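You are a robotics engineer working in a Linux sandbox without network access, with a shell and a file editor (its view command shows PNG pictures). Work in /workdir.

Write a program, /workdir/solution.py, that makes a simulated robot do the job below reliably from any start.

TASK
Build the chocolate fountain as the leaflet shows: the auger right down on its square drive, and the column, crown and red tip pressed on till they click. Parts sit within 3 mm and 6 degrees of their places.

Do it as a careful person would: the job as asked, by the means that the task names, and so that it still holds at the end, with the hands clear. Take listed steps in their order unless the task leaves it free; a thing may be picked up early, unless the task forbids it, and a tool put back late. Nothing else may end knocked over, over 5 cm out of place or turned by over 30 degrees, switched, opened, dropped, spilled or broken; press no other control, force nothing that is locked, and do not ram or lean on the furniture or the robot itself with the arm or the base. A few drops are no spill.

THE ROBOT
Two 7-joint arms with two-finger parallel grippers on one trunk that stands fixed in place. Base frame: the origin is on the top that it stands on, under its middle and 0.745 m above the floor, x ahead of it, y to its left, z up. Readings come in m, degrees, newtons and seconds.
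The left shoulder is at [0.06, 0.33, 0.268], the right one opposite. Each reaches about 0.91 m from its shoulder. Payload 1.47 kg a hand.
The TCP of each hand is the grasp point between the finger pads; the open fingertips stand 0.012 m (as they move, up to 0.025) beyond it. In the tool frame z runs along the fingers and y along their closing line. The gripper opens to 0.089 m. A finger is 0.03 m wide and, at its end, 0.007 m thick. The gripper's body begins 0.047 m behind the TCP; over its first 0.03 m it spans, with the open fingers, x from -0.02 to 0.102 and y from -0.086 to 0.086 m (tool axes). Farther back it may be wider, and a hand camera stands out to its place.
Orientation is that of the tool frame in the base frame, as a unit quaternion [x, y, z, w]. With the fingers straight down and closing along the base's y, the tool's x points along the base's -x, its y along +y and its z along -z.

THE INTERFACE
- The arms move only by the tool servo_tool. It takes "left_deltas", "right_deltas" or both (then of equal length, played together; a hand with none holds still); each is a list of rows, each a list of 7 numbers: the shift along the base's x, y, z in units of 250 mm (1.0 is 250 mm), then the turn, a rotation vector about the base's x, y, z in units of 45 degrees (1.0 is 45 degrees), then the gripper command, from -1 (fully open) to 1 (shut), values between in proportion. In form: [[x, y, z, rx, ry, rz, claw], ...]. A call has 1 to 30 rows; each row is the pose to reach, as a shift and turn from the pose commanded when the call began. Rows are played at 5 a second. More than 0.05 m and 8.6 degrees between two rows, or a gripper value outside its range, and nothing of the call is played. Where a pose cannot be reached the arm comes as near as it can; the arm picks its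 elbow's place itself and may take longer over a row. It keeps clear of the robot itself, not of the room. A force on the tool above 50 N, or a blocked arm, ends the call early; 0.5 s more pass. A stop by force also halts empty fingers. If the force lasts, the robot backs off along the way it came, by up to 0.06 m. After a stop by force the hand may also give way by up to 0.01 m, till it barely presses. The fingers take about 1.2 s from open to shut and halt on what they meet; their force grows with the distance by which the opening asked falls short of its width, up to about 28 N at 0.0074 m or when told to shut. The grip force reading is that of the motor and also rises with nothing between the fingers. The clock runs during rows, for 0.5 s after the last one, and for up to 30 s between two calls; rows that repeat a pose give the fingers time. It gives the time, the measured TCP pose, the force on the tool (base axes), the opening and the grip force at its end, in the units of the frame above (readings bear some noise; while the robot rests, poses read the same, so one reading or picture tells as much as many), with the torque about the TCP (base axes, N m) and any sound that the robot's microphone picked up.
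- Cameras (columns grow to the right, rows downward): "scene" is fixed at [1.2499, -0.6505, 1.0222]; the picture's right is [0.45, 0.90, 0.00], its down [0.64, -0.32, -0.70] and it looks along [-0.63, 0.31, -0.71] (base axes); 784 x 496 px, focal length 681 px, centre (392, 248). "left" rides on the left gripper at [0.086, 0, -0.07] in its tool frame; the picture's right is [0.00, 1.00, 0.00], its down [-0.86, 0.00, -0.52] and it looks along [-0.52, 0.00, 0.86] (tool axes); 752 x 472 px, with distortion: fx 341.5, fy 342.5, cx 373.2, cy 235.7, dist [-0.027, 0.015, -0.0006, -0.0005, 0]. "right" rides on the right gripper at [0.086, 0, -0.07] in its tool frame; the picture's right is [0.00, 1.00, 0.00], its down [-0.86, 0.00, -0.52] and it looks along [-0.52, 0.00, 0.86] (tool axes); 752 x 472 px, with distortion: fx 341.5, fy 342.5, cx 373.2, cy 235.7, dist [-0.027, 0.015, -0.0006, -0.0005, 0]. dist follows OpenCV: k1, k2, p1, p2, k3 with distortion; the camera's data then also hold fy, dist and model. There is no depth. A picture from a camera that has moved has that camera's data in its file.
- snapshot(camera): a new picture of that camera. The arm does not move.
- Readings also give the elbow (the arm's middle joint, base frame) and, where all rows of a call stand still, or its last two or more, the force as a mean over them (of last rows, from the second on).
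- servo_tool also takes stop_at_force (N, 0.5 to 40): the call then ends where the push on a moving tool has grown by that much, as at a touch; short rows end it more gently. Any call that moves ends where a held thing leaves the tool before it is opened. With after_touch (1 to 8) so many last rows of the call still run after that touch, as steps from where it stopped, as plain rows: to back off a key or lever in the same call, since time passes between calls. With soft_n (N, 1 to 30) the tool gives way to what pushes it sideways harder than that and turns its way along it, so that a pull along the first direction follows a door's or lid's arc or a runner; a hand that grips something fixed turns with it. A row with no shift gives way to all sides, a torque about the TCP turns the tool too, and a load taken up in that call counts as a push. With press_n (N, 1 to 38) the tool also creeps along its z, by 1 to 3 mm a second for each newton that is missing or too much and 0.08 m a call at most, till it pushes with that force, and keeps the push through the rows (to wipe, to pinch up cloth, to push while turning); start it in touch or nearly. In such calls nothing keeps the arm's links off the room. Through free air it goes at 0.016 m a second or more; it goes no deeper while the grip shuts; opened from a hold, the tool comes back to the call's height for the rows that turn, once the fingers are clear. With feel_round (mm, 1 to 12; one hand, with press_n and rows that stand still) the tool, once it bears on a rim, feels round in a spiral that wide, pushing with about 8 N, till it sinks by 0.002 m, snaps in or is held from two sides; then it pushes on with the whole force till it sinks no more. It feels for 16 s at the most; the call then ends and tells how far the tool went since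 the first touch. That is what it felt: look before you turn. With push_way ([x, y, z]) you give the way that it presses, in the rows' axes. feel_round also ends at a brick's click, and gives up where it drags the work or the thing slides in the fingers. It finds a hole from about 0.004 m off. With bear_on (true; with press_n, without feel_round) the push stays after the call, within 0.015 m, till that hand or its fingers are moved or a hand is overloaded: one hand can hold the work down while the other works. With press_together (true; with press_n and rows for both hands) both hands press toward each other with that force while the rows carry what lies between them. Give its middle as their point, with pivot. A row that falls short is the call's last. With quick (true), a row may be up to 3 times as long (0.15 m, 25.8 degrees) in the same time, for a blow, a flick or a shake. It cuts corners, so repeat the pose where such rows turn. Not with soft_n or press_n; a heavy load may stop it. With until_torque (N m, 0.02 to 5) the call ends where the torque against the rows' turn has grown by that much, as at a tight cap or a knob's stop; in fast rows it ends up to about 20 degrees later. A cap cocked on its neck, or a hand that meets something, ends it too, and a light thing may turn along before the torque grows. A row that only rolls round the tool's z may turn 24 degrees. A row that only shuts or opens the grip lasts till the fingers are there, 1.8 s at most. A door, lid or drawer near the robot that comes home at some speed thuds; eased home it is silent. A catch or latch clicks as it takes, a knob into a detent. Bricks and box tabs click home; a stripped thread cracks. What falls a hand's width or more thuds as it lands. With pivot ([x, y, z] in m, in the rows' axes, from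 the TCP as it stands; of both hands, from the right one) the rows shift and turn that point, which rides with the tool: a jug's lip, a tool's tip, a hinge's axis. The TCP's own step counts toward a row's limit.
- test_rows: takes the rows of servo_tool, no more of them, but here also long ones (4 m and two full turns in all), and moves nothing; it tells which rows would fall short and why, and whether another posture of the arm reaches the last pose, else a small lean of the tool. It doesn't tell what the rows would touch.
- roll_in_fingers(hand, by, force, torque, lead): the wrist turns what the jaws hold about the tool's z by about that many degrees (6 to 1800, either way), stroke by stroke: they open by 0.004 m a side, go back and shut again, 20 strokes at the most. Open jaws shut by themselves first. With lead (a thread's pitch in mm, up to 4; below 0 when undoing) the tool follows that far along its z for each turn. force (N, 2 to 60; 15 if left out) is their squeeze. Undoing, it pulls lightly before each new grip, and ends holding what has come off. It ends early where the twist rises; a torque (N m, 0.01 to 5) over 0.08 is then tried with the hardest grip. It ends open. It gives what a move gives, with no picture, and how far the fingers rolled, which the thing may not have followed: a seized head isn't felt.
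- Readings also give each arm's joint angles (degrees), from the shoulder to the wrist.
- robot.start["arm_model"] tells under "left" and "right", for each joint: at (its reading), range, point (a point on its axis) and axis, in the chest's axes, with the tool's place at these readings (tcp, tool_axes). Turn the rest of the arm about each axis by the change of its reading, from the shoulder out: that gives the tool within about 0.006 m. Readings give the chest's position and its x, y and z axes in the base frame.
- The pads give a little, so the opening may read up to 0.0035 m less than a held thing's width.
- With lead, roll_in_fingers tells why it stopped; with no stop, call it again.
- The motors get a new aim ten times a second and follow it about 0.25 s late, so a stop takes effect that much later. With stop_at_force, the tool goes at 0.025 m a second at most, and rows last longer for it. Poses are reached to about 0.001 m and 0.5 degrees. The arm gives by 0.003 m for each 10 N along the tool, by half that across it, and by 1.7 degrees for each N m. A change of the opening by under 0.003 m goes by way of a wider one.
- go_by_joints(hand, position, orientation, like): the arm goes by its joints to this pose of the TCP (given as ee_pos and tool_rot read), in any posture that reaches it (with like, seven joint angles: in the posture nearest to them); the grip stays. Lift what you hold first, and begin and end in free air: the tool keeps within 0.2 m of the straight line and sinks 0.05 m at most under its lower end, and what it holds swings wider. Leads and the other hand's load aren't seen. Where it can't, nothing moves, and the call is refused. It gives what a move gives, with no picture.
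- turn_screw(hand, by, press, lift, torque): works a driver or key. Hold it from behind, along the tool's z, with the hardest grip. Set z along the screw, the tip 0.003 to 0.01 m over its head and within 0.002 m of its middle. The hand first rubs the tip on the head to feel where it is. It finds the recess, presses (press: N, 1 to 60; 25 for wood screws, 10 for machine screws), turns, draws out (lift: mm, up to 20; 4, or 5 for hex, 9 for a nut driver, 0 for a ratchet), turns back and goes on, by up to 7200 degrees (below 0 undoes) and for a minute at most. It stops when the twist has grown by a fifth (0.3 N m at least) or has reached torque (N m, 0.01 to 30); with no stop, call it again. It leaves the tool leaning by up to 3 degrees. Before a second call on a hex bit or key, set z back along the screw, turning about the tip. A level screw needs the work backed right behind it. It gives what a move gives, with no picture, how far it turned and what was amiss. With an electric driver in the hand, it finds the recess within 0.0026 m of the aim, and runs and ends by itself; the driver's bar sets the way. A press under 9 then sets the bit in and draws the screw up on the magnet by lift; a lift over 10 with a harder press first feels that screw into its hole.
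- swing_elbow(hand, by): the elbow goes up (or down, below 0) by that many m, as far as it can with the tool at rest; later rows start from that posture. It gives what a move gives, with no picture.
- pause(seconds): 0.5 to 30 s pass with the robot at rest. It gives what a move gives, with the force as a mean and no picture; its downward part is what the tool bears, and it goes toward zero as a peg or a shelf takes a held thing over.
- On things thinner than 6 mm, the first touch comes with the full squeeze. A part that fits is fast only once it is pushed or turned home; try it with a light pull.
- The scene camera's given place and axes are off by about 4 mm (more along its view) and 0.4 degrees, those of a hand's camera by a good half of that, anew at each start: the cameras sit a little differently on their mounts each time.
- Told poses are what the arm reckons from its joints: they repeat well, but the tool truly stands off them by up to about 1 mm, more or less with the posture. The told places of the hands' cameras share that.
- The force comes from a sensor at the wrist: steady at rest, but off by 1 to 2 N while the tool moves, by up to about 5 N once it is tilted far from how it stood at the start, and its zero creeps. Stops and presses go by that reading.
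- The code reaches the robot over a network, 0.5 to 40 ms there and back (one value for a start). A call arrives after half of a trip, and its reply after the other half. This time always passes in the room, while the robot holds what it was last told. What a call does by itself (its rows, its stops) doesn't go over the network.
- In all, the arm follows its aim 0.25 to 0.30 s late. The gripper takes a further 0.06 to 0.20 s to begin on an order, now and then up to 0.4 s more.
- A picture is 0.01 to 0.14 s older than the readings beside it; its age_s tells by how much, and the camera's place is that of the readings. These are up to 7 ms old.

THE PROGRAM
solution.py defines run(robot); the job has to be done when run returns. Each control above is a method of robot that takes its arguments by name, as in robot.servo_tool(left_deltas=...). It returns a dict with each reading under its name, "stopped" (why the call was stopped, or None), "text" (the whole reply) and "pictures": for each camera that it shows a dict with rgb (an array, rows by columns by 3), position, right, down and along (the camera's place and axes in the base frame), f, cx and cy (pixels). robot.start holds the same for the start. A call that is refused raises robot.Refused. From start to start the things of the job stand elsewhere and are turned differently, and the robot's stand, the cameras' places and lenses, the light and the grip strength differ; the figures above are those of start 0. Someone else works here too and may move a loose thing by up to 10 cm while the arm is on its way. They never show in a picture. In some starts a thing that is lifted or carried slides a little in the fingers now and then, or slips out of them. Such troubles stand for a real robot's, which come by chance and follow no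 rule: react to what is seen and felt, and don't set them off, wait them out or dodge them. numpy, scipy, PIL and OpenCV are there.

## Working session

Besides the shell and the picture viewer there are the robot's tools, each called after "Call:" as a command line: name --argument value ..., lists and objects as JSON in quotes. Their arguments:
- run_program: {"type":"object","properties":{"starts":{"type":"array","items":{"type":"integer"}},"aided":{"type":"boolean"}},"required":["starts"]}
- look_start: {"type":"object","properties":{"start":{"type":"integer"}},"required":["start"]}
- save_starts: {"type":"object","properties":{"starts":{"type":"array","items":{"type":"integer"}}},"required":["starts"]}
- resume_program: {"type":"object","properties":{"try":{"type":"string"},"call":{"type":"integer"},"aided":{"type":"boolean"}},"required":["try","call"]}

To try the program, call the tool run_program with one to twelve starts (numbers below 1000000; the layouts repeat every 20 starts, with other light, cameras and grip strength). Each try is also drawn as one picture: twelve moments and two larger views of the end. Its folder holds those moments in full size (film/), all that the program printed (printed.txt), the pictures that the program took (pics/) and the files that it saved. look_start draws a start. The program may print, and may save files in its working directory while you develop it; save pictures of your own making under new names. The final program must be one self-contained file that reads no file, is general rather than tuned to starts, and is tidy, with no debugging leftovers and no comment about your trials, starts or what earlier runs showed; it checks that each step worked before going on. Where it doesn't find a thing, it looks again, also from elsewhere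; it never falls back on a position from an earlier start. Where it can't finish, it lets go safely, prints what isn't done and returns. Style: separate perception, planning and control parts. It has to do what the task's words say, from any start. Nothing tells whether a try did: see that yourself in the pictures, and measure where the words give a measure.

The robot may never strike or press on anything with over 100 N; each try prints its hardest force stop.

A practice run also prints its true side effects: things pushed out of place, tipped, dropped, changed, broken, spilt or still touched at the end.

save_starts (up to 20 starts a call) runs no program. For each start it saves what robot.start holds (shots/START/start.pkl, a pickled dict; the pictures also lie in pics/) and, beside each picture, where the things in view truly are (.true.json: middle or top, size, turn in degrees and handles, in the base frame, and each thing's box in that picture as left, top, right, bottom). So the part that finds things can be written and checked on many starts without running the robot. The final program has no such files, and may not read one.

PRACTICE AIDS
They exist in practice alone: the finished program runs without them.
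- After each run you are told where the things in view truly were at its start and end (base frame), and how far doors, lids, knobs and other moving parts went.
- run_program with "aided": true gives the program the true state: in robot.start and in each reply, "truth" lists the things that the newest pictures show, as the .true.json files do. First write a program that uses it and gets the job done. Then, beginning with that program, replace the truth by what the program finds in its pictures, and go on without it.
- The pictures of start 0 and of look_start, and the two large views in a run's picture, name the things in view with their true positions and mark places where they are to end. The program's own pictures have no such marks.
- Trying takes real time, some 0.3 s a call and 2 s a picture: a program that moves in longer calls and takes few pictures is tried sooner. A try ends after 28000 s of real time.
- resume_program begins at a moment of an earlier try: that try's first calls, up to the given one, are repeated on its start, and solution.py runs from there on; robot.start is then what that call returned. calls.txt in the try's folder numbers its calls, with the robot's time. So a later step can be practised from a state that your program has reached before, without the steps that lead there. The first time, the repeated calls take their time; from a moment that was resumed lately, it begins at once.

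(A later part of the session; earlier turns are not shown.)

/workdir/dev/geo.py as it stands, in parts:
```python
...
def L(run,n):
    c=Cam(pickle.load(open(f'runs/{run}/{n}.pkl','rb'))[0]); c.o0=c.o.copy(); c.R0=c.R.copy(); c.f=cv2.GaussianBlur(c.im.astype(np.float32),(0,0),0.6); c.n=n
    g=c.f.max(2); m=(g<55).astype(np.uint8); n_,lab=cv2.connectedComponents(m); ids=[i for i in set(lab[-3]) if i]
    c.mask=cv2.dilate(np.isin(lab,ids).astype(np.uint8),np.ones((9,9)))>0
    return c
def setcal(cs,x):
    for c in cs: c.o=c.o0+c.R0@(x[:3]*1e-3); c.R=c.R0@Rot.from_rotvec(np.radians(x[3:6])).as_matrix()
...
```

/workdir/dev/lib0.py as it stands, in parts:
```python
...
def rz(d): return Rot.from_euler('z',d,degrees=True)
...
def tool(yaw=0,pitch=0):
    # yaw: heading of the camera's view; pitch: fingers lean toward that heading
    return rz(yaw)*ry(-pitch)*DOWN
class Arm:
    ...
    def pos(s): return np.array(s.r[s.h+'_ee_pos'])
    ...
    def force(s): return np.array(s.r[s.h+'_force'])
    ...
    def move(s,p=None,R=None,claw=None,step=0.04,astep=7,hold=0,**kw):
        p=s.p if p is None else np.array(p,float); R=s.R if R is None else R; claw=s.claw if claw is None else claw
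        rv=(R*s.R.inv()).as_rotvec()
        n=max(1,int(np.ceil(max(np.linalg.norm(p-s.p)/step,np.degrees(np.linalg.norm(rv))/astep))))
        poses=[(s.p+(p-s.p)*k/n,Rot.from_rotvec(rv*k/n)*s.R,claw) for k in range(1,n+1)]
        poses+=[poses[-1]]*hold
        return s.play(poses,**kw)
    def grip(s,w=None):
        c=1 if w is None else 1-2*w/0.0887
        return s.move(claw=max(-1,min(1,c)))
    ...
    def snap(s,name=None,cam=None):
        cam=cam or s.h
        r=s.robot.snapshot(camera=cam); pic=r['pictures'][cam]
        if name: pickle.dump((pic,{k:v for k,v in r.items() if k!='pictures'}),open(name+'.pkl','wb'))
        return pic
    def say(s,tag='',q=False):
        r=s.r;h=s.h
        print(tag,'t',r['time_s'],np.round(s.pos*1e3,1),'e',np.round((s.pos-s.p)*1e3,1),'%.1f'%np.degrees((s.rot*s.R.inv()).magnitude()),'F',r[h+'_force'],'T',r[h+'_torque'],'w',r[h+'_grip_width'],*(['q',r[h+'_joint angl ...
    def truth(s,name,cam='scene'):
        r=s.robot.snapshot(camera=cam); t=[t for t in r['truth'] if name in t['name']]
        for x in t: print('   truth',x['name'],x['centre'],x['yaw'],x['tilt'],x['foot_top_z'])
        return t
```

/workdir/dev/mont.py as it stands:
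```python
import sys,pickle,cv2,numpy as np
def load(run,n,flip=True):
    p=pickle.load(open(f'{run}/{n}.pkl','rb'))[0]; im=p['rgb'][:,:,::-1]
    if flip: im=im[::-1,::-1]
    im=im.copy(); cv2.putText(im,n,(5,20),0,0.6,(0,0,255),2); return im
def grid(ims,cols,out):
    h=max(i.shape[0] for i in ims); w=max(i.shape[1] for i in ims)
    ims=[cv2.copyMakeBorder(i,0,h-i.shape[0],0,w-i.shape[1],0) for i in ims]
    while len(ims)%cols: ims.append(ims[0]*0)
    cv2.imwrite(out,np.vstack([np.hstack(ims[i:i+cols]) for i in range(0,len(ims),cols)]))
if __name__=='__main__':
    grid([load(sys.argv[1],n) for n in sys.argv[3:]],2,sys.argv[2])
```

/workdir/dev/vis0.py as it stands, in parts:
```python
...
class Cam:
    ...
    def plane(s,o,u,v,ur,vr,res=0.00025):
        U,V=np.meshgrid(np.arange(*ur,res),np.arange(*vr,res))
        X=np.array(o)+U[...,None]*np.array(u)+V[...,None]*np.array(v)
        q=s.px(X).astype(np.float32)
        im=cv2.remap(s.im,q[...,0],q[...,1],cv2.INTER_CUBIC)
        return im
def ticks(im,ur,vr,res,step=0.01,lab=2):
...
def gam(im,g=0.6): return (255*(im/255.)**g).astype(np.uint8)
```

Call:
run_program --starts '[7]' --aided true

```text
start 7: the program ran to its end; ended at 58 s after 54 calls; force stops 0; side effects: none; picture: runs/005_start7/film.png
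truly, at the start (base frame, m): white auger middle [0.72, -0.085, 0.099], turned 0.0 degrees; brown spacer middle [0.357, -0.289, 0.019], turned 175.0 degrees; large fountain tier middle [0.38, -0.1, 0.023], turned 0.0 degrees; brown spacer middle [0.152, -0.122, 0.009], turned 85.0 degrees; medium fountain tier middle [0.781, -0.291, 0.023], turned -108.0 degrees; brown spacer middle [0.81, -0.163, 0.016], turned -92.0 degrees; small fountain tier middle [0.252, -0.125, 0.023], turned 174.0 degrees; fountain column middle [0.311, -0.235, 0.091], turned -174.0 degrees; copper crown middle [0.645, -0.305, 0.019], turned 0.0 degrees; red auger tip middle [0.678, -0.13, 0.02], turned 45.0 degrees; chocolate fountain leaflet middle [0.511, 0.141, 0.133], turned 4.0 degrees; chocolate fountain base middle [0.49, -0.255, 0.052], turned 0.0 degrees; blue party board middle [0.49, -0.195, 0.028], turned 0.0 degrees
truly, at the end (base frame, m): white auger middle [0.72, -0.085, 0.099], turned 0.0 degrees; brown spacer middle [0.357, -0.289, 0.019], turned 175.0 degrees; large fountain tier middle [0.38, -0.1, 0.023], turned 0.0 degrees; brown spacer middle [0.152, -0.122, 0.009], turned 85.0 degrees; medium fountain tier middle [0.781, -0.291, 0.023], turned -108.0 degrees; brown spacer middle [0.81, -0.163, 0.016], turned -92.0 degrees; small fountain tier middle [0.252, -0.125, 0.023], turned 174.0 degrees; fountain column middle [0.49, -0.255, 0.145], turned -173.0 degrees; copper crown middle [0.645, -0.305, 0.019], turned 0.0 degrees; red auger tip middle [0.678, -0.13, 0.02], turned 45.0 degrees; chocolate fountain base middle [0.49, -0.255, 0.052], turned 0.0 degrees; blue party board middle [0.49, -0.195, 0.028], turned 0.0 degrees; chocolate fountain leaflet middle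 [0.511, 0.141, 0.133], turned 4.0 degrees
6 [ 490.7 -255.   235.2] e [0.  0.  0.2] 0.2 F [0.2, -0.5, -0.5] T [0.07, 0.02, -0.01] w 0.0295  
dn t 36.6 [ 490.5 -254.9  233.5] e [-0.2  0.1 -0.5] 0.2 F [0.2, 0.0, -0.2] T [-0.01, 0.03, 0.0] w 0.0295  
dn t 37.5 [ 490.5 -254.9  233.3] e [-0.2  0.1  0.3] 0.2 F [0.4, -0.1, -0.1] T [0.01, 0.06, 0.0] w 0.0295  
dn t 38.4 [ 490.5 -254.9  231.8] e [-0.2  0.1 -0.2] 0.2 F [0.2, -0.1, -0.5] T [0.02, 0.03, 0.0] w 0.0295  
dn t 39.4 [ 490.3 -254.9  230.7] e [-0.4  0.1 -0.3] 0.2 F [0.2, -0.1, -0.7] T [0.01, 0.03, 0.0] w 0.0295  
dn t 40.3 [ 490.3 -254.9  230.4] e [-0.4  0.1  0.4] 0.2 F [0.1, -0.3, -0.8] T [0.04, 0.02, -0.01] w 0.0295  
dn t 41.2 [ 490.3 -254.9  228.6] e [-0.4  0.1 -0.4] 0.2 F [0.2, -0.2, -0.7] T [0.02, 0.03, 0.0] w 0.0295  
dn t 42.1 [ 490.3 -254.9  228.3] e [-0.4  0.1  0.3] 0.2 F [-0.1, 0.1, -0.7] T [-0.01, 0.0, 0.0] w 0.0295  
dn t 43.1 [ 491.1 -255.4  226.5] e [ 0.4 -0.4 -0.5] 0.2 F [0.4, -0.3, -0.3] T [0.05, 0.05, 0.0] w 0.0295  
dn t 44.0 [ 491.  -255.4  226.2] e [ 0.3 -0.4  0.2] 0.2 F [0.2, -0.4, -0.5] T [0.06, 0.03, 0.0] w 0.0295  
dn t 44.9 [ 491.  -255.4  224.8] e [ 0.3 -0.4 -0.2] 0.2 F [0.1, -0.2, -0.5] T [0.04, 0.01, 0.0] w 0.0295  
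dn t 45.9 [ 491.  -255.4  224.5] e [ 0.3 -0.4  0.5] 0.2 F [0.1, -0.3, -0.7] T [0.05, 0.01, 0.0] w 0.0295  
dn t 46.8 [ 490.9 -255.5  223.3] e [ 0.2 -0.5  0.3] 0.2 F [0.1, -0.4, 0.5] T [0.06, 0.03, -0.01] w 0.0295  
dn t 47.7 [ 491.  -255.5  223.1] e [ 0.3 -0.5  1.1] 0.2 F [-0.1, -0.2, 2.6] T [0.03, 0.04, -0.01] w 0.0295  
dn t 48.7 [ 490.7 -255.   222.3] e [0.  0.  1.3] 0.2 F [-0.7, -0.2, 3.3] T [0.01, 0.07, -0.01] w 0.0295  {'heard': 'snap'}
dn t 49.6 [ 490.7 -255.   222.3] e [0.  0.  2.3] 0.2 F [-1.2, -0.7, 4.9] T [0.08, 0.09, -0.02] w 0.0295  
dn t 50.5 [ 490.8 -254.9  222.3] e [0.1 0.1 3.3] 0.2 F [-2.4, -0.6, 7.0] T [0.05, 0.1, -0.03] w 0.0295  
dn t 51.5 [ 490.8 -254.9  222.3] e [0.1 0.1 4.3] 0.2 F [-3.0, -0.6, 8.8] T [0.03, 0.16, -0.04] w 0.0295  
dn t 52.4 [ 490.9 -254.9  222.3] e [0.2 0.1 5.3] 0.2 F [-4.2, -1.1, 10.7] T [0.08, 0.19, -0.04] w 0.0295  
dn t 53.3 [ 491.  -254.9  222.3] e [0.3 0.1 6.3] 0.2 F [-5.3, -0.8, 12.6] T [0.03, 0.17, -0.04] w 0.0295  
dn t 54.3 [ 491.2 -254.9  222.3] e [0.5 0.1 7.3] 0.2 F [-6.0, -0.7, 14.3] T [0.0, 0.2, -0.06] w 0.0295  
   truth fountain column [0.49, -0.255, 0.145] -174.0 0 [0.064, 0.226]
open t 56.5 [ 490.9 -254.9  222.1] e [0.2 0.1 7.1] 0.2 F [0.2, 0.1, 0.4] T [-0.02, 0.02, 0.0] w 0.0599  
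   truth fountain column [0.49, -0.255, 0.145] -173.0 0 [0.064, 0.226]
```

```bash
cd /workdir; head -32 runs/005_start7/printed.txt | cut -c1-400; python3 dev/mont.py runs/005_start7 tmp/a.png room1 room2 col_over col_done; tail -3 runs/005_start7/calls.txt
```

```text
right hand would fall short: row 1, 2, 3 (row 1: the arm is stretched; short by 0.276 m and 0.0 degrees; another posture of the arm reaches the last pose)
left t 2.6 [300.6 199.6 399.9] e [ 0.6 -0.4 -0.1] 0.0 F [0.1, 0.1, -0.1] T [-0.02, 0.0, 0.0] w 0.0887 q [33.7, -37.2, -3.2, 121.0, -1.9, 96.1, -149.0]  
 t 6.5 [ 400.4 -250.3  400. ] e [ 0.4 -0.3  0. ] 0.2 F [-0.1, 0.1, -0.2] T [0.01, 0.0, -0.02] w 0.0887 q [-22.4, -21.7, 11.5, 113.1, 32.4, 99.0, 70.1]  
 t 9.1 [ 400.2 -250.   399.8] e [ 0.2  0.  -0.2] 0.1 F [-0.5, 0.3, 0.2] T [-0.05, -0.06, -0.01] w 0.0887 q [-14.4, 3.7, 13.4, 87.3, 20.8, 123.4, 35.3]  
at t 16.5 [ 311.2 -235.   168.3] e [0.2 0.  0.3] 0.3 F [0.3, 0.1, 0.2] T [-0.01, 0.05, 0.01] w 0.058 q [-11.9, -44.1, 31.5, 159.2, 24.1, 62.4, 90.3]  
grip t 17.8 [ 311.2 -235.   168.3] e [0.2 0.  0.3] 0.3 F [0.3, -0.2, 0.5] T [0.02, 0.03, 0.0] w 0.0295  
over t 22.5 [ 490.9 -255.4  269.6] e [ 0.2 -0.4 -0.4] 0.2 F [0.0, -0.2, -0.4] T [0.02, -0.01, 0.0] w 0.0295 q [-24.2, -9.0, 32.0, 118.2, 5.0, 69.5, 95.8]  
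   truth fountain column [0.49, -0.255, 0.193] -174.0 0 [0.112, 0.274]
 t 24.4 [ 490.7 -254.7  246.6] e [ 0.   0.3 -0.4] 0.1 F [0.2, -0.2, -0.3] T [0.03, 0.04, 0.0] w 0.0295  
dn t 25.4 [ 490.8 -254.7  246.2] e [0.1 0.3 0.2] 0.2 F [-0.1, -0.1, -0.7] T [0.01, -0.01, 0.0] w 0.0295  
dn t 26.3 [ 490.5 -255.   244.8] e [-0.2  0.  -0.2] 0.2 F [0.3, -0.3, -0.9] T [0.05, 0.05, 0.0] w 0.0295  
dn t 27.2 [ 490.6 -255.   244.5] e [-0.1  0.   0.5] 0.2 F [0.3, -0.2, -1.2] T [0.02, 0.05, 0.0] w 0.0295  
dn t 28.2 [ 490.5 -254.9  242.8] e [-0.2  0.1 -0.2] 0.2 F [0.0, -0.3, -0.4] T [0.06, 0.0, 0.01] w 0.0295  
dn t 29.1 [ 490.7 -254.8  241.5] e [ 0.   0.2 -0.5] 0.2 F [0.2, -0.1, -0.4] T [0.01, 0.03, 0.0] w 0.0295  
dn t 30.0 [ 490.6 -254.8  241.2] e [-0.1  0.2  0.2] 0.2 F [-0.2, 0.0, -0.7] T [-0.01, -0.02, 0.0] w 0.0295  
dn t 31.0 [ 490.2 -254.9  239.9] e [-0.5  0.1 -0.1] 0.2 F [0.5, -0.6, -0.5] T [0.09, 0.06, 0.0] w 0.0295  
dn t 31.9 [ 490.6 -254.9  238.5] e [-0.1  0.1 -0.5] 0.2 F [0.3, -0.4, -0.8] T [0.06, 0.04, 0.0] w 0.0295  
dn t 32.8 [ 490.6 -254.9  238.4] e [-0.1  0.1  0.4] 0.2 F [0.3, -0.5, -0.7] T [0.07, 0.05, 0.0] w 0.0295  
dn t 33.8 [ 490.4 -254.8  236.8] e [-0.3  0.2 -0.2] 0.2 F [-0.2, -0.3, -0.6] T [0.05, -0.02, -0.01] w 0.0295  
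dn t 34.7 [ 490.6 -255.   235.6] e [-0.1  0.  -0.4] 0.2 F [0.3, -0.3, -0.5] T [0.05, 0.04, 0.0] w 0.0295  
dn t 35.6 [ 490.7 -255.   235.2] e [0.  0.  0.2] 0.2 F [0.2, -0.5, -0.5] T [0.07, 0.02, -0.01] w 0.0295  
dn t 36.6 [ 490.5 -254.9  233.5] e [-0.2  0.1 -0.5] 0.2 F [0.2, 0.0, -0.2] T [-0.01, 0.03, 0.0] w 0.0295  
dn t 37.5 [ 490.5 -254.9  233.3] e [-0.2  0.1  0.3] 0.2 F [0.4, -0.1, -0.1] T [0.01, 0.06, 0.0] w 0.0295  
dn t 38.4 [ 490.5 -254.9  231.8] e [-0.2  0.1 -0.2] 0.2 F [0.2, -0.1, -0.5] T [0.02, 0.03, 0.0] w 0.0295  
dn t 39.4 [ 490.3 -254.9  230.7] e [-0.4  0.1 -0.3] 0.2 F [0.2, -0.1, -0.7] T [0.01, 0.03, 0.0] w 0.0295  
dn t 40.3 [ 490.3 -254.9  230.4] e [-0.4  0.1  0.4] 0.2 F [0.1, -0.3, -0.8] T [0.04, 0.02, -0.01] w 0.0295  
dn t 41.2 [ 490.3 -254.9  228.6] e [-0.4  0.1 -0.4] 0.2 F [0.2, -0.2, -0.7] T [0.02, 0.03, 0.0] w 0.0295  
dn t 42.1 [ 490.3 -254.9  228.3] e [-0.4  0.1  0.3] 0.2 F [-0.1, 0.1, -0.7] T [-0.01, 0.0, 0.0] w 0.0295  
dn t 43.1 [ 491.1 -255.4  226.5] e [ 0.4 -0.4 -0.5] 0.2 F [0.4, -0.3, -0.3] T [0.05, 0.05, 0.0] w 0.0295  
dn t 44.0 [ 491.  -255.4  226.2] e [ 0.3 -0.4  0.2] 0.2 F [0.2, -0.4, -0.5] T [0.06, 0.03, 0.0] w 0.0295  
dn t 44.9 [ 491.  -255.4  224.8] e [ 0.3 -0.4 -0.2] 0.2 F [0.1, -0.2, -0.5] T [0.04, 0.01, 0.0] w 0.0295  
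dn t 45.9 [ 491.  -255.4  224.5] e [ 0.3 -0.4  0.5] 0.2 F [0.1, -0.3, -0.7] T [0.05, 0.01, 0.0] w 0.0295  
52 58.0 s servo_tool
53 58.0 s snapshot
54 58.0 s snapshot
```

View /workdir/tmp/a.png

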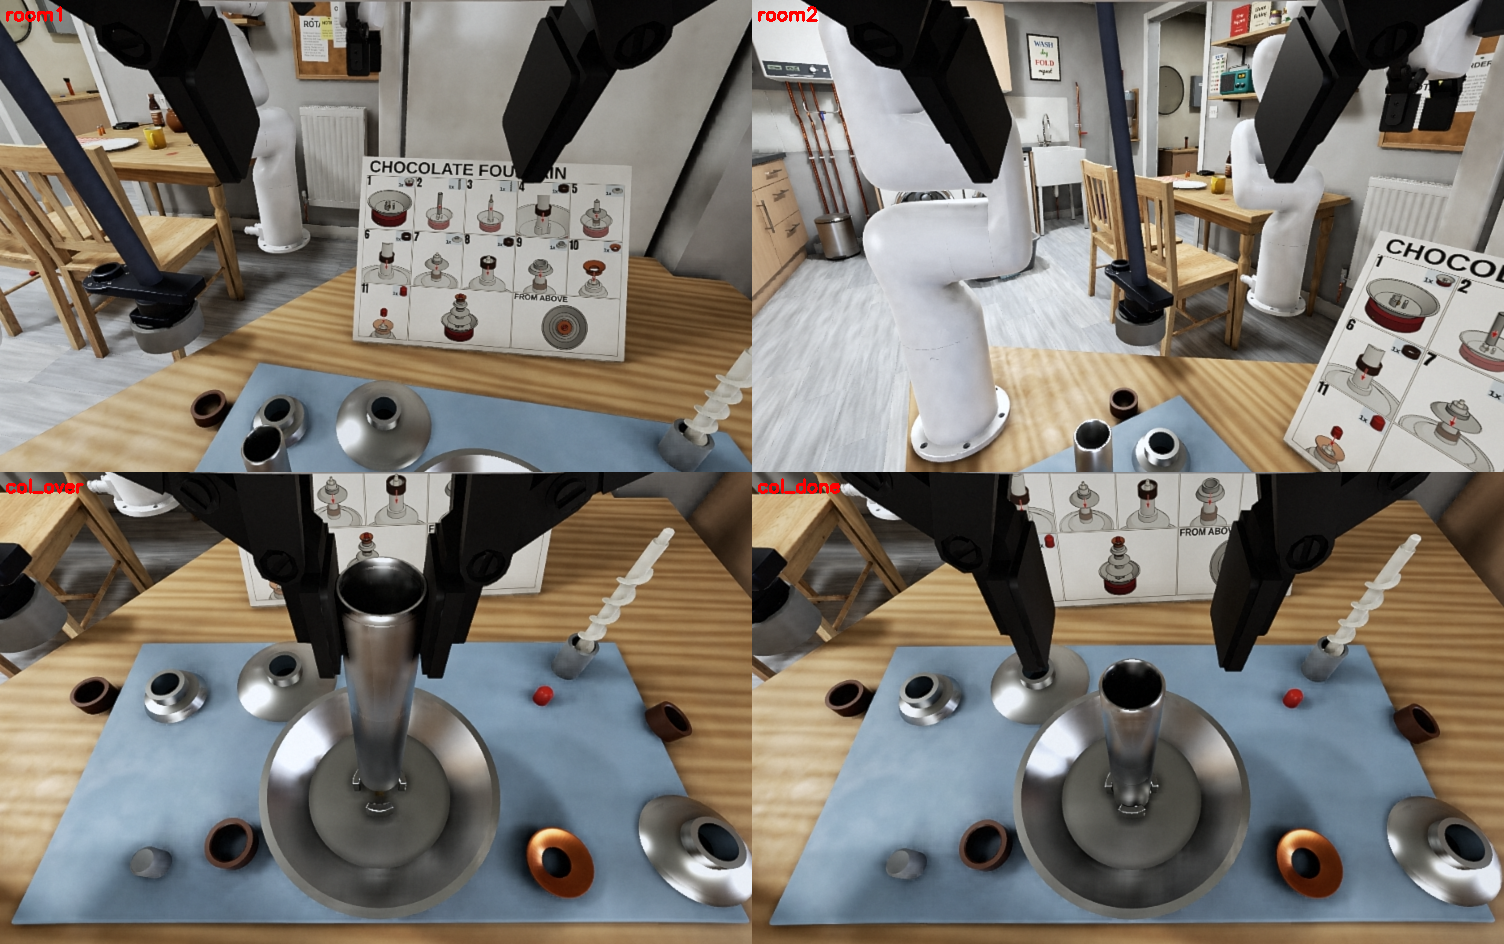

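```bash
cd /workdir; cat > tmp/g2.py <<'E'
import sys; sys.path.insert(0,'dev')
from geo import *; from mont import grid
cal=np.array([0.61,1.61,-3.86,-0.11,0.13,0.05])
def side(run,n,ctr,ur,vr,res,step=0.005,g=0.8,cal=cal):
    c=L(run,n); setcal([c],cal); d=np.r_[np.array(ctr[:2])-c.o[:2],0]; d/=np.linalg.norm(d); u=np.cross(d,[0,0,1])
    return ticks(gam(c.plane([ctr[0],ctr[1],0],u,[0,0,-1],ur,vr,res),g),ur,vr,res,step)
a=side('004_start0','auger1',[0.72,-0.085],(-0.025,0.025),(-0.195,-0.0),0.0002,g=1.5)
b=side('004_start0','auger1',[0.72,-0.085],(-0.02,0.02),(-0.195,-0.13),0.00007,g=1.5)
c=side('004_start0','crown_at',[0.663,-0.248],(-0.015,0.015),(-0.04,0.0),0.00006)
cv2.imwrite('tmp/a.png',np.hstack([cv2.copyMakeBorder(i,0,980-i.shape[0],0,5,0) for i in (a,b,c)]))
im=L('004_start0','large_under').im[::-1,::-1]; im2=L('004_start0','tip_under').im[::-1,::-1]; im3=L('004_start0','large_side').im[::-1,::-1]
Z=lambda im,x,y,w,h,f:cv2.resize(gam(im[y:y+h,x:x+w],0.7),None,fx=f,fy=f,interpolation=cv2.INTER_CUBIC)
cv2.imwrite('tmp/b.png',np.hstack([Z(im,385,135,90,90,6),Z(im2,405,140,54,54,10)]))
E
python3 tmp/g2.py
```

```text
(no output)
```

View /workdir/tmp/a.png

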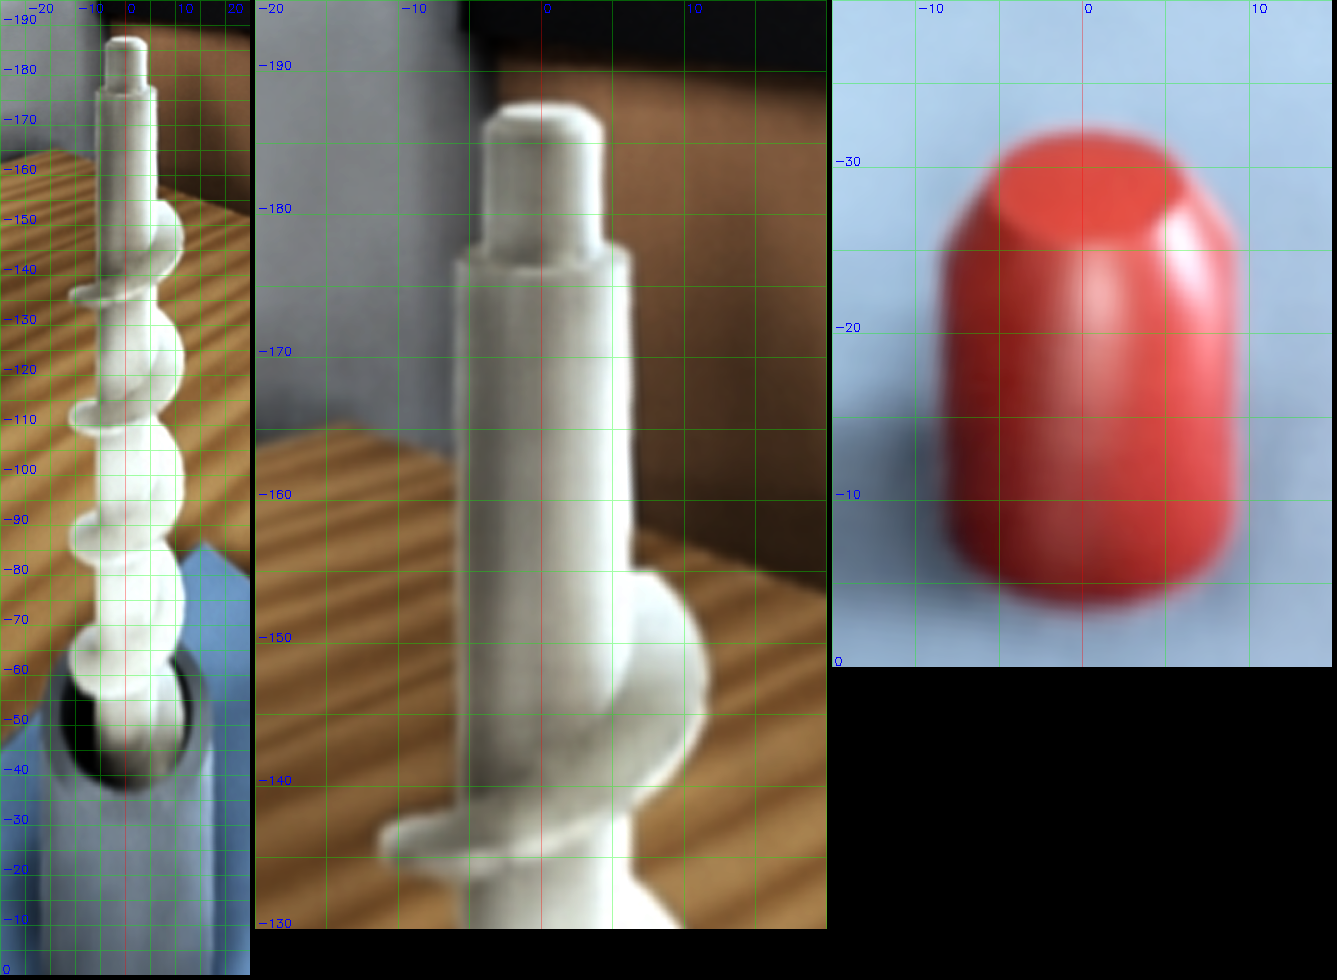

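View /workdir/tmp/b.png

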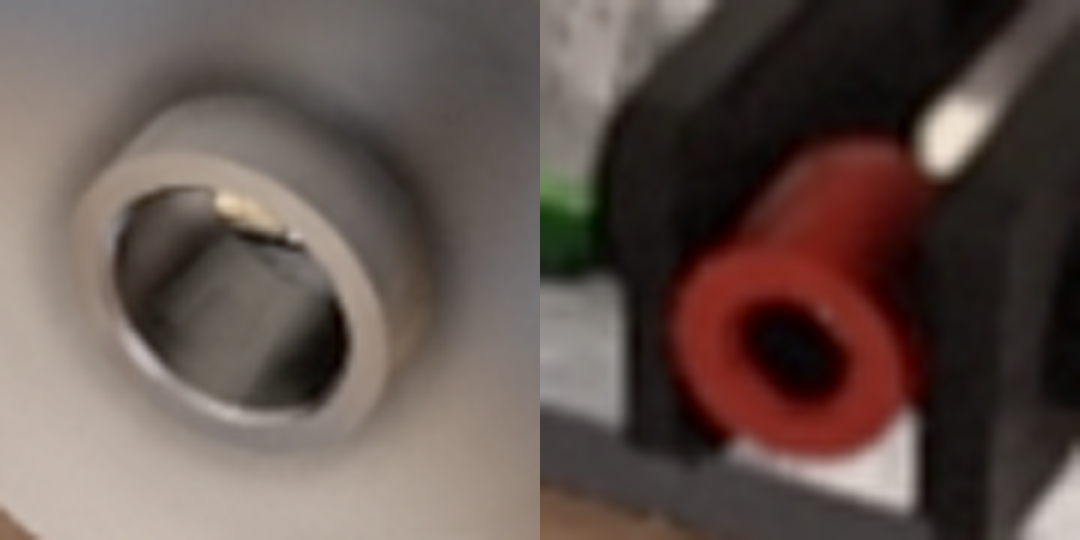

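```bash
cd /workdir; cat >> dev/lib0.py <<'E'
def ztip(w): return 0.012-0.042+np.sqrt(0.055**2-(w/2-0.0089)**2)
def grasp(xy,h,yaw,pitch,w,d=0.0):
    R=tool(yaw,pitch); c=np.array([0.015*np.sign(pitch),0,ztip(w)])
    return np.array([xy[0],xy[1],h])-d*np.sign(pitch)*rz(yaw).apply([1,0,0])-R.apply(c),R
def cl(w): return 1-2*w/0.0887
def probe(a,dz,step=0.001,fmax=6,tag='dn'):
    for k in range(int(round(dz/step))):
        a.move(a.p-[0,0,step],hold=1); a.say(tag)
        if a.force[2]>fmax or a.r['stopped']: break
E
cat dev/lib0.py > solution.py; cat >> solution.py <<'E'
def run(robot):
    a=Arm(robot,'right') if 'right_ee_pos' in robot.start else None
    if a is None:
        robot.start=robot.pause(seconds=0.5); a=Arm(robot,'right')
    a.claw=cl(0.06)
    B=np.array([0.4905,-0.255])
    A=[0.72,-0.085]
    p,R=grasp(A,0.178-0.019,45,30,0.012,0.008)
    a.move([0.55,-0.2,0.33],R); a.move(p+[0,0,0.06],claw=cl(0.04),hold=2); a.snap('aug_pre')
    a.move(p,step=0.01,hold=2); a.say('at',1); a.snap('aug_at'); a.grip(); a.say('grip')
    a.move(p+[0,0,0.07],step=0.01,hold=2); a.say('up'); a.snap('aug_up'); a.truth('auger')
    a.move(p+[0,0,0.235],step=0.02)
    p,R=grasp(B,0.226+0.149+0.01,45+20,30,0.012,0.008)
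    a.move(p,R,step=0.02,hold=2); a.say('over',1); a.snap('aug_over'); a.truth('white')
    a.move(a.p-[0,0,0.02],step=0.004,stop_at_force=3); a.say(); a.snap('aug_in')
    a.move(a.p-[0,0,0.12],step=0.005,stop_at_force=3); a.say(); a.truth('white')
    probe(a,a.p[2]-grasp(B,0.229,65,30,0.012,0.008)[0][2],0.002)
    a.truth('white')
    a.grip(0.03); a.say('open'); a.move(a.p+[0,0,0.04],step=0.02,hold=2); a.snap('aug_done'); a.truth('white')
E
```

```text
(no output)
```

Call:
resume_program --try "005_start7" --call 52 --aided true

```text
start 7: the program ran to its end; ended at 92 s after 30 calls; force stops 0; side effects: none; picture: runs/006_start7/film.png
truly, at the start (base frame, m): white auger middle [0.72, -0.085, 0.099], turned 0.0 degrees; brown spacer middle [0.357, -0.289, 0.019], turned 175.0 degrees; large fountain tier middle [0.38, -0.1, 0.023], turned 0.0 degrees; brown spacer middle [0.152, -0.122, 0.009], turned 85.0 degrees; medium fountain tier middle [0.781, -0.291, 0.023], turned -108.0 degrees; brown spacer middle [0.81, -0.163, 0.016], turned -92.0 degrees; small fountain tier middle [0.252, -0.125, 0.023], turned 174.0 degrees; fountain column middle [0.311, -0.235, 0.091], turned -174.0 degrees; copper crown middle [0.645, -0.305, 0.019], turned 0.0 degrees; red auger tip middle [0.678, -0.13, 0.02], turned 45.0 degrees; chocolate fountain leaflet middle [0.511, 0.141, 0.133], turned 4.0 degrees; chocolate fountain base middle [0.49, -0.255, 0.052], turned 0.0 degrees; blue party board middle [0.49, -0.195, 0.028], turned 0.0 degrees
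truly, at the end (base frame, m): white auger middle [0.49, -0.254, 0.162], turned 19.0 degrees; brown spacer middle [0.357, -0.289, 0.019], turned 175.0 degrees; large fountain tier middle [0.38, -0.1, 0.023], turned 0.0 degrees; brown spacer middle [0.152, -0.122, 0.009], turned 85.0 degrees; medium fountain tier middle [0.781, -0.291, 0.023], turned -108.0 degrees; brown spacer middle [0.81, -0.163, 0.016], turned -92.0 degrees; small fountain tier middle [0.252, -0.125, 0.023], turned 174.0 degrees; fountain column middle [0.49, -0.255, 0.145], turned -173.0 degrees; copper crown middle [0.645, -0.305, 0.019], turned 0.0 degrees; red auger tip middle [0.678, -0.13, 0.02], turned 45.0 degrees; chocolate fountain base middle [0.49, -0.255, 0.052], turned 0.0 degrees; blue party board middle [0.49, -0.195, 0.028], turned 0.0 degrees; chocolate fountain leaflet middle [0.511, 0.141, 0.133], turned 4.0 degrees
at t 64.4 [714.9 -90.7 188.2] e [ 0.2 -0.4  0.1] 0.3 F [0.6, 0.3, -0.2] T [-0.03, 0.08, 0.01] w 0.04 q [-7.3, 33.2, 29.8, 94.0, -1.9, 29.9, 150.9]  
grip t 66.0 [714.9 -90.6 188.1] e [ 0.2 -0.3  0. ] 0.3 F [0.1, 0.4, -0.1] T [-0.05, 0.01, -0.03] w 0.0115  
up t 68.5 [714.7 -90.4 257.8] e [-0.  -0.1 -0.3] 0.3 F [0.2, 0.1, -0.7] T [0.02, 0.02, -0.01] w 0.0115  
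   truth white auger [0.72, -0.086, 0.162] 0.0 0 [0.073, 0.251]
   truth red auger tip [0.678, -0.13, 0.02] 45.0 0 [0.01, 0.03]
over t 74.9 [ 487.4 -262.   413.5] e [ 0.1 -0.2 -0.6] 0.4 F [0.3, 0.5, -0.3] T [-0.06, 0.05, -0.01] w 0.0115 q [-29.7, -19.7, 19.0, 111.5, 36.1, 81.3, 99.6]  
   truth white auger [0.49, -0.255, 0.318] 20.0 0 [0.229, 0.407]
 t 76.7 [ 487.7 -262.   393.7] e [0. 0. 0.] 0.0 F [0.0, 0.6, -0.4] T [-0.07, 0.02, -0.03] w 0.0115  
 t 82.0 [ 487.2 -261.9  274. ] e [0. 0. 0.] 0.0 F [0.2, 0.3, -0.5] T [-0.04, 0.04, -0.01] w 0.0115  
   truth white auger [0.49, -0.255, 0.179] 20.0 0 [0.089, 0.268]
dn t 83.0 [ 487.2 -261.7  271.5] e [ 0.   0.2 -0.5] 0.0 F [0.2, 0.4, -0.7] T [-0.03, 0.02, -0.01] w 0.0115  
dn t 83.9 [ 487.3 -261.4  269.4] e [ 0.1  0.5 -0.6] 0.0 F [0.2, 0.6, -0.3] T [-0.07, 0.04, -0.02] w 0.0115  
dn t 84.8 [ 487.1 -261.4  268.3] e [-0.1  0.5  0.3] 0.0 F [0.4, 0.4, -0.3] T [-0.05, 0.07, 0.0] w 0.0115  
dn t 85.8 [ 487.3 -261.5  266.1] e [0.1 0.4 0.1] 0.0 F [0.2, 0.3, -0.2] T [-0.05, 0.04, -0.01] w 0.0115  
dn t 86.7 [ 487.4 -261.5  263.8] e [ 0.2  0.4 -0.2] 0.0 F [0.4, 0.5, 0.0] T [-0.08, 0.06, 0.0] w 0.0115  
dn t 87.6 [ 487.1 -261.5  261.6] e [-0.1  0.4 -0.4] 0.0 F [0.2, 0.7, -0.4] T [-0.08, 0.03, -0.02] w 0.0115  
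dn t 88.6 [ 487.3 -261.7  260.6] e [0.1 0.2 0.6] 0.0 F [0.4, 0.3, -0.3] T [-0.05, 0.05, 0.0] w 0.0115  
dn t 89.5 [ 487.5 -261.6  258.2] e [0.3 0.3 0.2] 0.0 F [0.3, 0.6, -0.4] T [-0.06, 0.06, -0.02] w 0.0115  
   truth white auger [0.49, -0.254, 0.163] 20.0 0 [0.074, 0.252]
open t 90.6 [ 487.5 -261.6  258.2] e [0.3 0.3 0.2] 0.0 F [0.4, 0.5, -0.1] T [-0.05, 0.06, 0.0] w 0.0295  
   truth white auger [0.49, -0.254, 0.162] 19.0 0 [0.073, 0.251]
```

```bash
cd /workdir; python3 dev/mont.py runs/006_start7 tmp/a.png aug_pre aug_at aug_up aug_over aug_in aug_done; tail -4 runs/006_start7/calls.txt
```

```text
79 90.6 s servo_tool
80 92.0 s servo_tool
81 92.0 s snapshot
82 92.0 s snapshot
```

View /workdir/tmp/a.png

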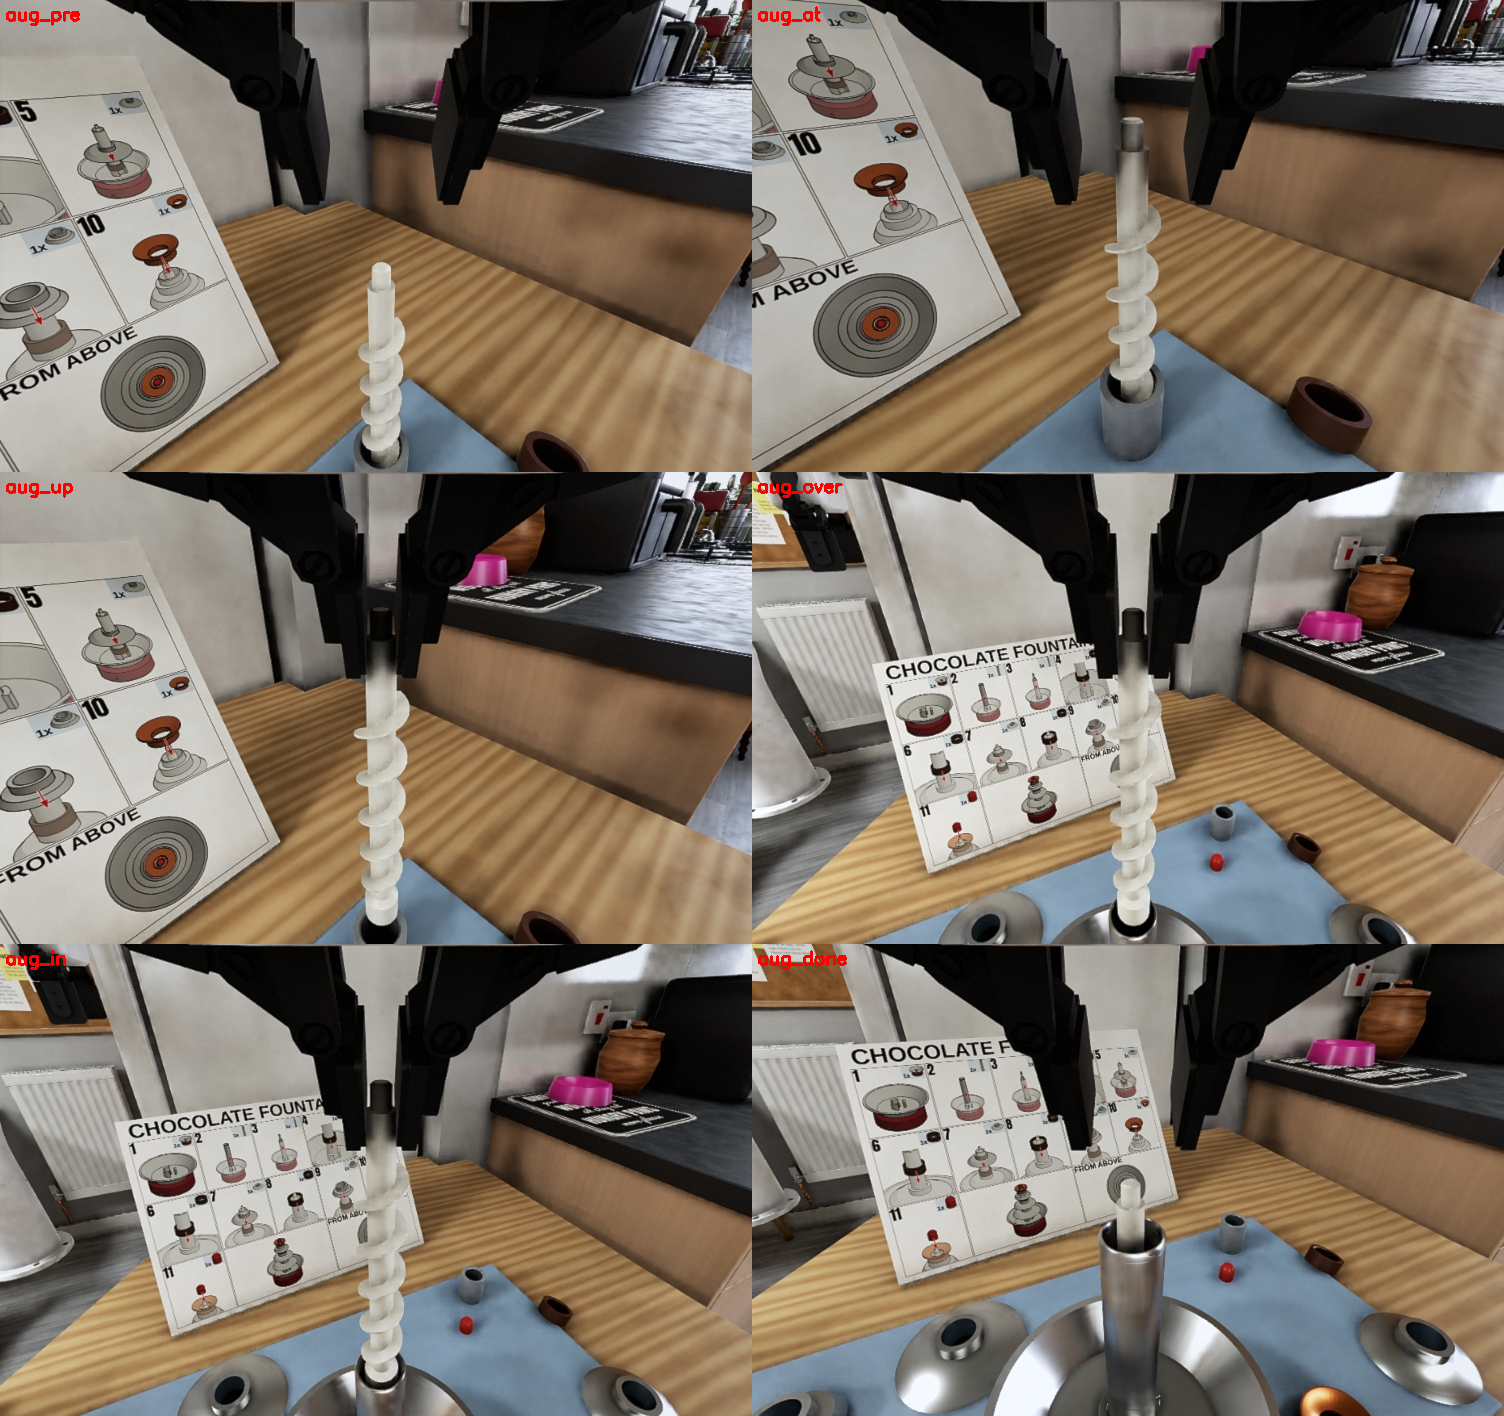

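```bash
cd /workdir; cat dev/lib0.py > solution.py; cat >> solution.py <<'E'
def run(robot):
    robot.start=robot.pause(seconds=0.5); a=Arm(robot,'right'); a.claw=cl(0.03)
    B=np.array([0.4903,-0.2547])
    p,R=grasp(B,0.2385,110,0,0.012)
    a.move(p+[0,0,0.04],R,hold=2); a.snap('tw_pre'); a.move(p,step=0.01,hold=2); a.snap('tw_at'); a.grip(); a.say('grip',1)
    for k in range(10):
        a.move(R=rz(-8)*a.R,astep=2,press_n=4,until_torque=0.15); a.say('tw'); a.truth('white')
        if a.pos[2]<p[2]-0.006: break
    a.move(hold=4,press_n=8); a.say('press'); a.truth('white')
    a.move(R=rz(-10)*a.R,astep=1,until_torque=0.15); a.say('turn'); a.truth('white')
    a.grip(0.03); a.move(a.p+[0,0,0.03],hold=2); a.snap('tw_done'); a.truth('white')
    def ring(name,c,h,yaw,w,seat,z0,th=42,d=0.003):
        p,R=grasp(c,h,yaw,th,w,d)
        a.move([a.p[0],a.p[1],0.32]); a.move([p[0],p[1],0.32],R,claw=cl(w+0.024)); a.move(p+[0,0,0.05],hold=2); a.snap(name+'_pre')
        a.move(p,step=0.005,hold=2,stop_at_force=4); a.say(name+' at',1); a.snap(name+'_at'); a.grip(); a.say('grip')
        a.move(p+[0,0,0.05],step=0.01,hold=2); a.say('up'); a.snap(name+'_up'); 
        a.move([p[0],p[1],0.29],step=0.02)
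        p,R=grasp(B,0.246+h-z0,80,th,w,d)
        a.move(p+[0,0,0.01],R,step=0.02); a.move(p,hold=2); a.say('over',1); a.snap(name+'_over'); a.truth(name[:5])
        a.move(p-[0,0,0.015],step=0.005,hold=2); a.say(); a.snap(name+'_near')
        a.move(p-[0,0,0.246-seat+0.002],step=0.005,stop_at_force=4); a.say('seat',1); a.snap(name+'_seat'); a.truth(name[:5])
        a.grip(w+0.012); a.say('open')
        a.move(a.p+[0,0,0.004]-rz(80).apply([0.03,0,0]),step=0.01); a.move([a.p[0],a.p[1],0.3],step=0.02,hold=2); a.say('away'); a.snap(name+'_done'); a.truth(name[:5])
    ring('brown1',[0.357,-0.289],0.0115,90,0.042,0.084,0.010)
    ring('large',[0.38,-0.1],0.0275,-20+180+20,0.042,0.102,0.010)
E
```

```text
(no output)
```

Call:
resume_program --try "006_start7" --call 80 --aided true

```text
start 7: the program ran to its end; ended at 175 s after 82 calls; force stops 0; side effects: none; picture: runs/007_start7/film.png
truly, at the start (base frame, m): white auger middle [0.72, -0.085, 0.099], turned 0.0 degrees; brown spacer middle [0.357, -0.289, 0.019], turned 175.0 degrees; large fountain tier middle [0.38, -0.1, 0.023], turned 0.0 degrees; brown spacer middle [0.152, -0.122, 0.009], turned 85.0 degrees; medium fountain tier middle [0.781, -0.291, 0.023], turned -108.0 degrees; brown spacer middle [0.81, -0.163, 0.016], turned -92.0 degrees; small fountain tier middle [0.252, -0.125, 0.023], turned 174.0 degrees; fountain column middle [0.311, -0.235, 0.091], turned -174.0 degrees; copper crown middle [0.645, -0.305, 0.019], turned 0.0 degrees; red auger tip middle [0.678, -0.13, 0.02], turned 45.0 degrees; chocolate fountain leaflet middle [0.511, 0.141, 0.133], turned 4.0 degrees; chocolate fountain base middle [0.49, -0.255, 0.052], turned 0.0 degrees;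 blue party board middle [0.49, -0.195, 0.028], turned 0.0 degrees
truly, at the end (base frame, m): white auger middle [0.49, -0.255, 0.153], turned -10.0 degrees; brown spacer middle [0.49, -0.255, 0.093], turned 167.0 degrees; large fountain tier middle [0.49, -0.255, 0.115], turned -103.0 degrees; brown spacer middle [0.152, -0.122, 0.009], turned 85.0 degrees; medium fountain tier middle [0.781, -0.291, 0.023], turned -108.0 degrees; brown spacer middle [0.81, -0.163, 0.016], turned -92.0 degrees; small fountain tier middle [0.252, -0.125, 0.023], turned 174.0 degrees; fountain column middle [0.49, -0.255, 0.145], turned -174.0 degrees; copper crown middle [0.645, -0.305, 0.019], turned 0.0 degrees; red auger tip middle [0.678, -0.13, 0.02], turned 45.0 degrees; chocolate fountain base middle [0.49, -0.255, 0.052], turned 0.0 degrees; blue party board middle [0.49, -0.195, 0.028], turned 0.0 degrees; chocolate fountain leaflet middle [0.511, 0.141, 0.133], turned 4.0 degrees
253, 0.256] 165.0 0 [0.246, 0.265]
   truth brown spacer [0.152, -0.122, 0.009] 85.0 0 [0.0, 0.018]
   truth brown spacer [0.81, -0.163, 0.016] -92.0 21 [0.0, 0.032]
 t 139.9 [ 489.  -262.2  260.3] e [0.  0.1 0.2] 0.3 F [0.1, 0.7, 0.1] T [-0.09, 0.03, -0.02] w 0.0416  
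seat t 141.1 [ 489.5 -262.3  252.8] e [0. 0. 0.] 0.0 F [0.1, 0.1, 0.0] T [-0.07, 0.02, -0.02] w 0.0416 q [-8.8, -9.0, -1.4, 130.0, 46.0, 67.2, 68.0] stopped in row 3 (right hand): the force on the tool changed by as much as was asked; the commanded pose now l 
   truth brown spacer [0.49, -0.253, 0.234] 165.0 1 [0.225, 0.243]
   truth brown spacer [0.152, -0.122, 0.009] 85.0 0 [0.0, 0.018]
   truth brown spacer [0.81, -0.163, 0.016] -92.0 21 [0.0, 0.032]
open t 142.3 [ 489.5 -262.2  252.9] e [0.  0.1 0.1] 0.1 F [0.2, 0.3, 0.4] T [-0.06, 0.04, -0.01] w 0.0547  {'heard': 'thud'}
away t 145.1 [ 484.1 -292.1  300.1] e [-0.2 -0.3  0.1] 0.1 F [0.3, 0.5, 0.0] T [-0.05, 0.04, 0.0] w 0.0547  
   truth brown spacer [0.49, -0.254, 0.093] 166.0 0 [0.084, 0.102]
   truth brown spacer [0.152, -0.122, 0.009] 85.0 0 [0.0, 0.018]
   truth brown spacer [0.81, -0.163, 0.016] -92.0 21 [0.0, 0.032]
large at t 154.7 [ 386.9 -100.1   55.2] e [0. 0. 0.] 0.0 F [-0.1, 0.0, 0.9] T [-0.01, -0.11, 0.0] w 0.0655 q [13.7, 32.6, 13.3, 106.3, 10.8, 80.6, 21.6]  
grip t 156.6 [387.  -99.8  55.4] e [0.1 0.3 0.2] 0.1 F [-0.3, -0.1, 1.3] T [0.02, -0.14, -0.03] w 0.0419  
up t 158.5 [388.4 -99.9 105.2] e [0.7 0.1 0.1] 0.1 F [0.0, -0.5, -0.2] T [0.04, -0.09, -0.06] w 0.0419  
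over t 165.7 [ 489.6 -262.7  290.9] e [ 0.6 -0.4 -0.2] 0.3 F [0.3, 0.8, -0.5] T [-0.12, 0.05, 0.0] w 0.0416 q [-7.7, -11.2, -3.0, 126.4, 44.1, 71.5, 72.3]  
   truth large fountain tier [0.49, -0.257, 0.256] -104.0 1 [0.242, 0.27]
 t 167.5 [ 489.5 -262.7  275.8] e [ 0.5 -0.4 -0.3] 0.3 F [0.2, 0.6, -0.9] T [-0.06, 0.03, -0.01] w 0.0416  
seat t 170.4 [ 489.2 -261.4  225.7] e [0. 0. 0.] 0.0 F [1.2, 1.2, -1.0] T [-0.09, 0.03, -0.02] w 0.0416 q [-7.0, -7.1, -2.6, 132.3, 47.6, 63.8, 65.2] stopped in row 12 (right hand): the force on the tool changed by as much as was asked; the commanded pose now  
   truth large fountain tier [0.49, -0.255, 0.191] -104.0 2 [0.176, 0.207]
open t 171.9 [ 488.9 -262.4  225.9] e [-0.3 -1.   0.2] 0.0 F [0.1, 0.6, -0.1] T [-0.05, 0.01, -0.03] w 0.054  
away t 175.0 [ 484.5 -291.4  300.6] e [ 0.5 -0.5  0.6] 0.2 F [0.0, 0.7, -0.2] T [-0.05, 0.0, -0.04] w 0.054  
   truth large fountain tier [0.49, -0.255, 0.115] -103.0 0 [0.102, 0.128]
```

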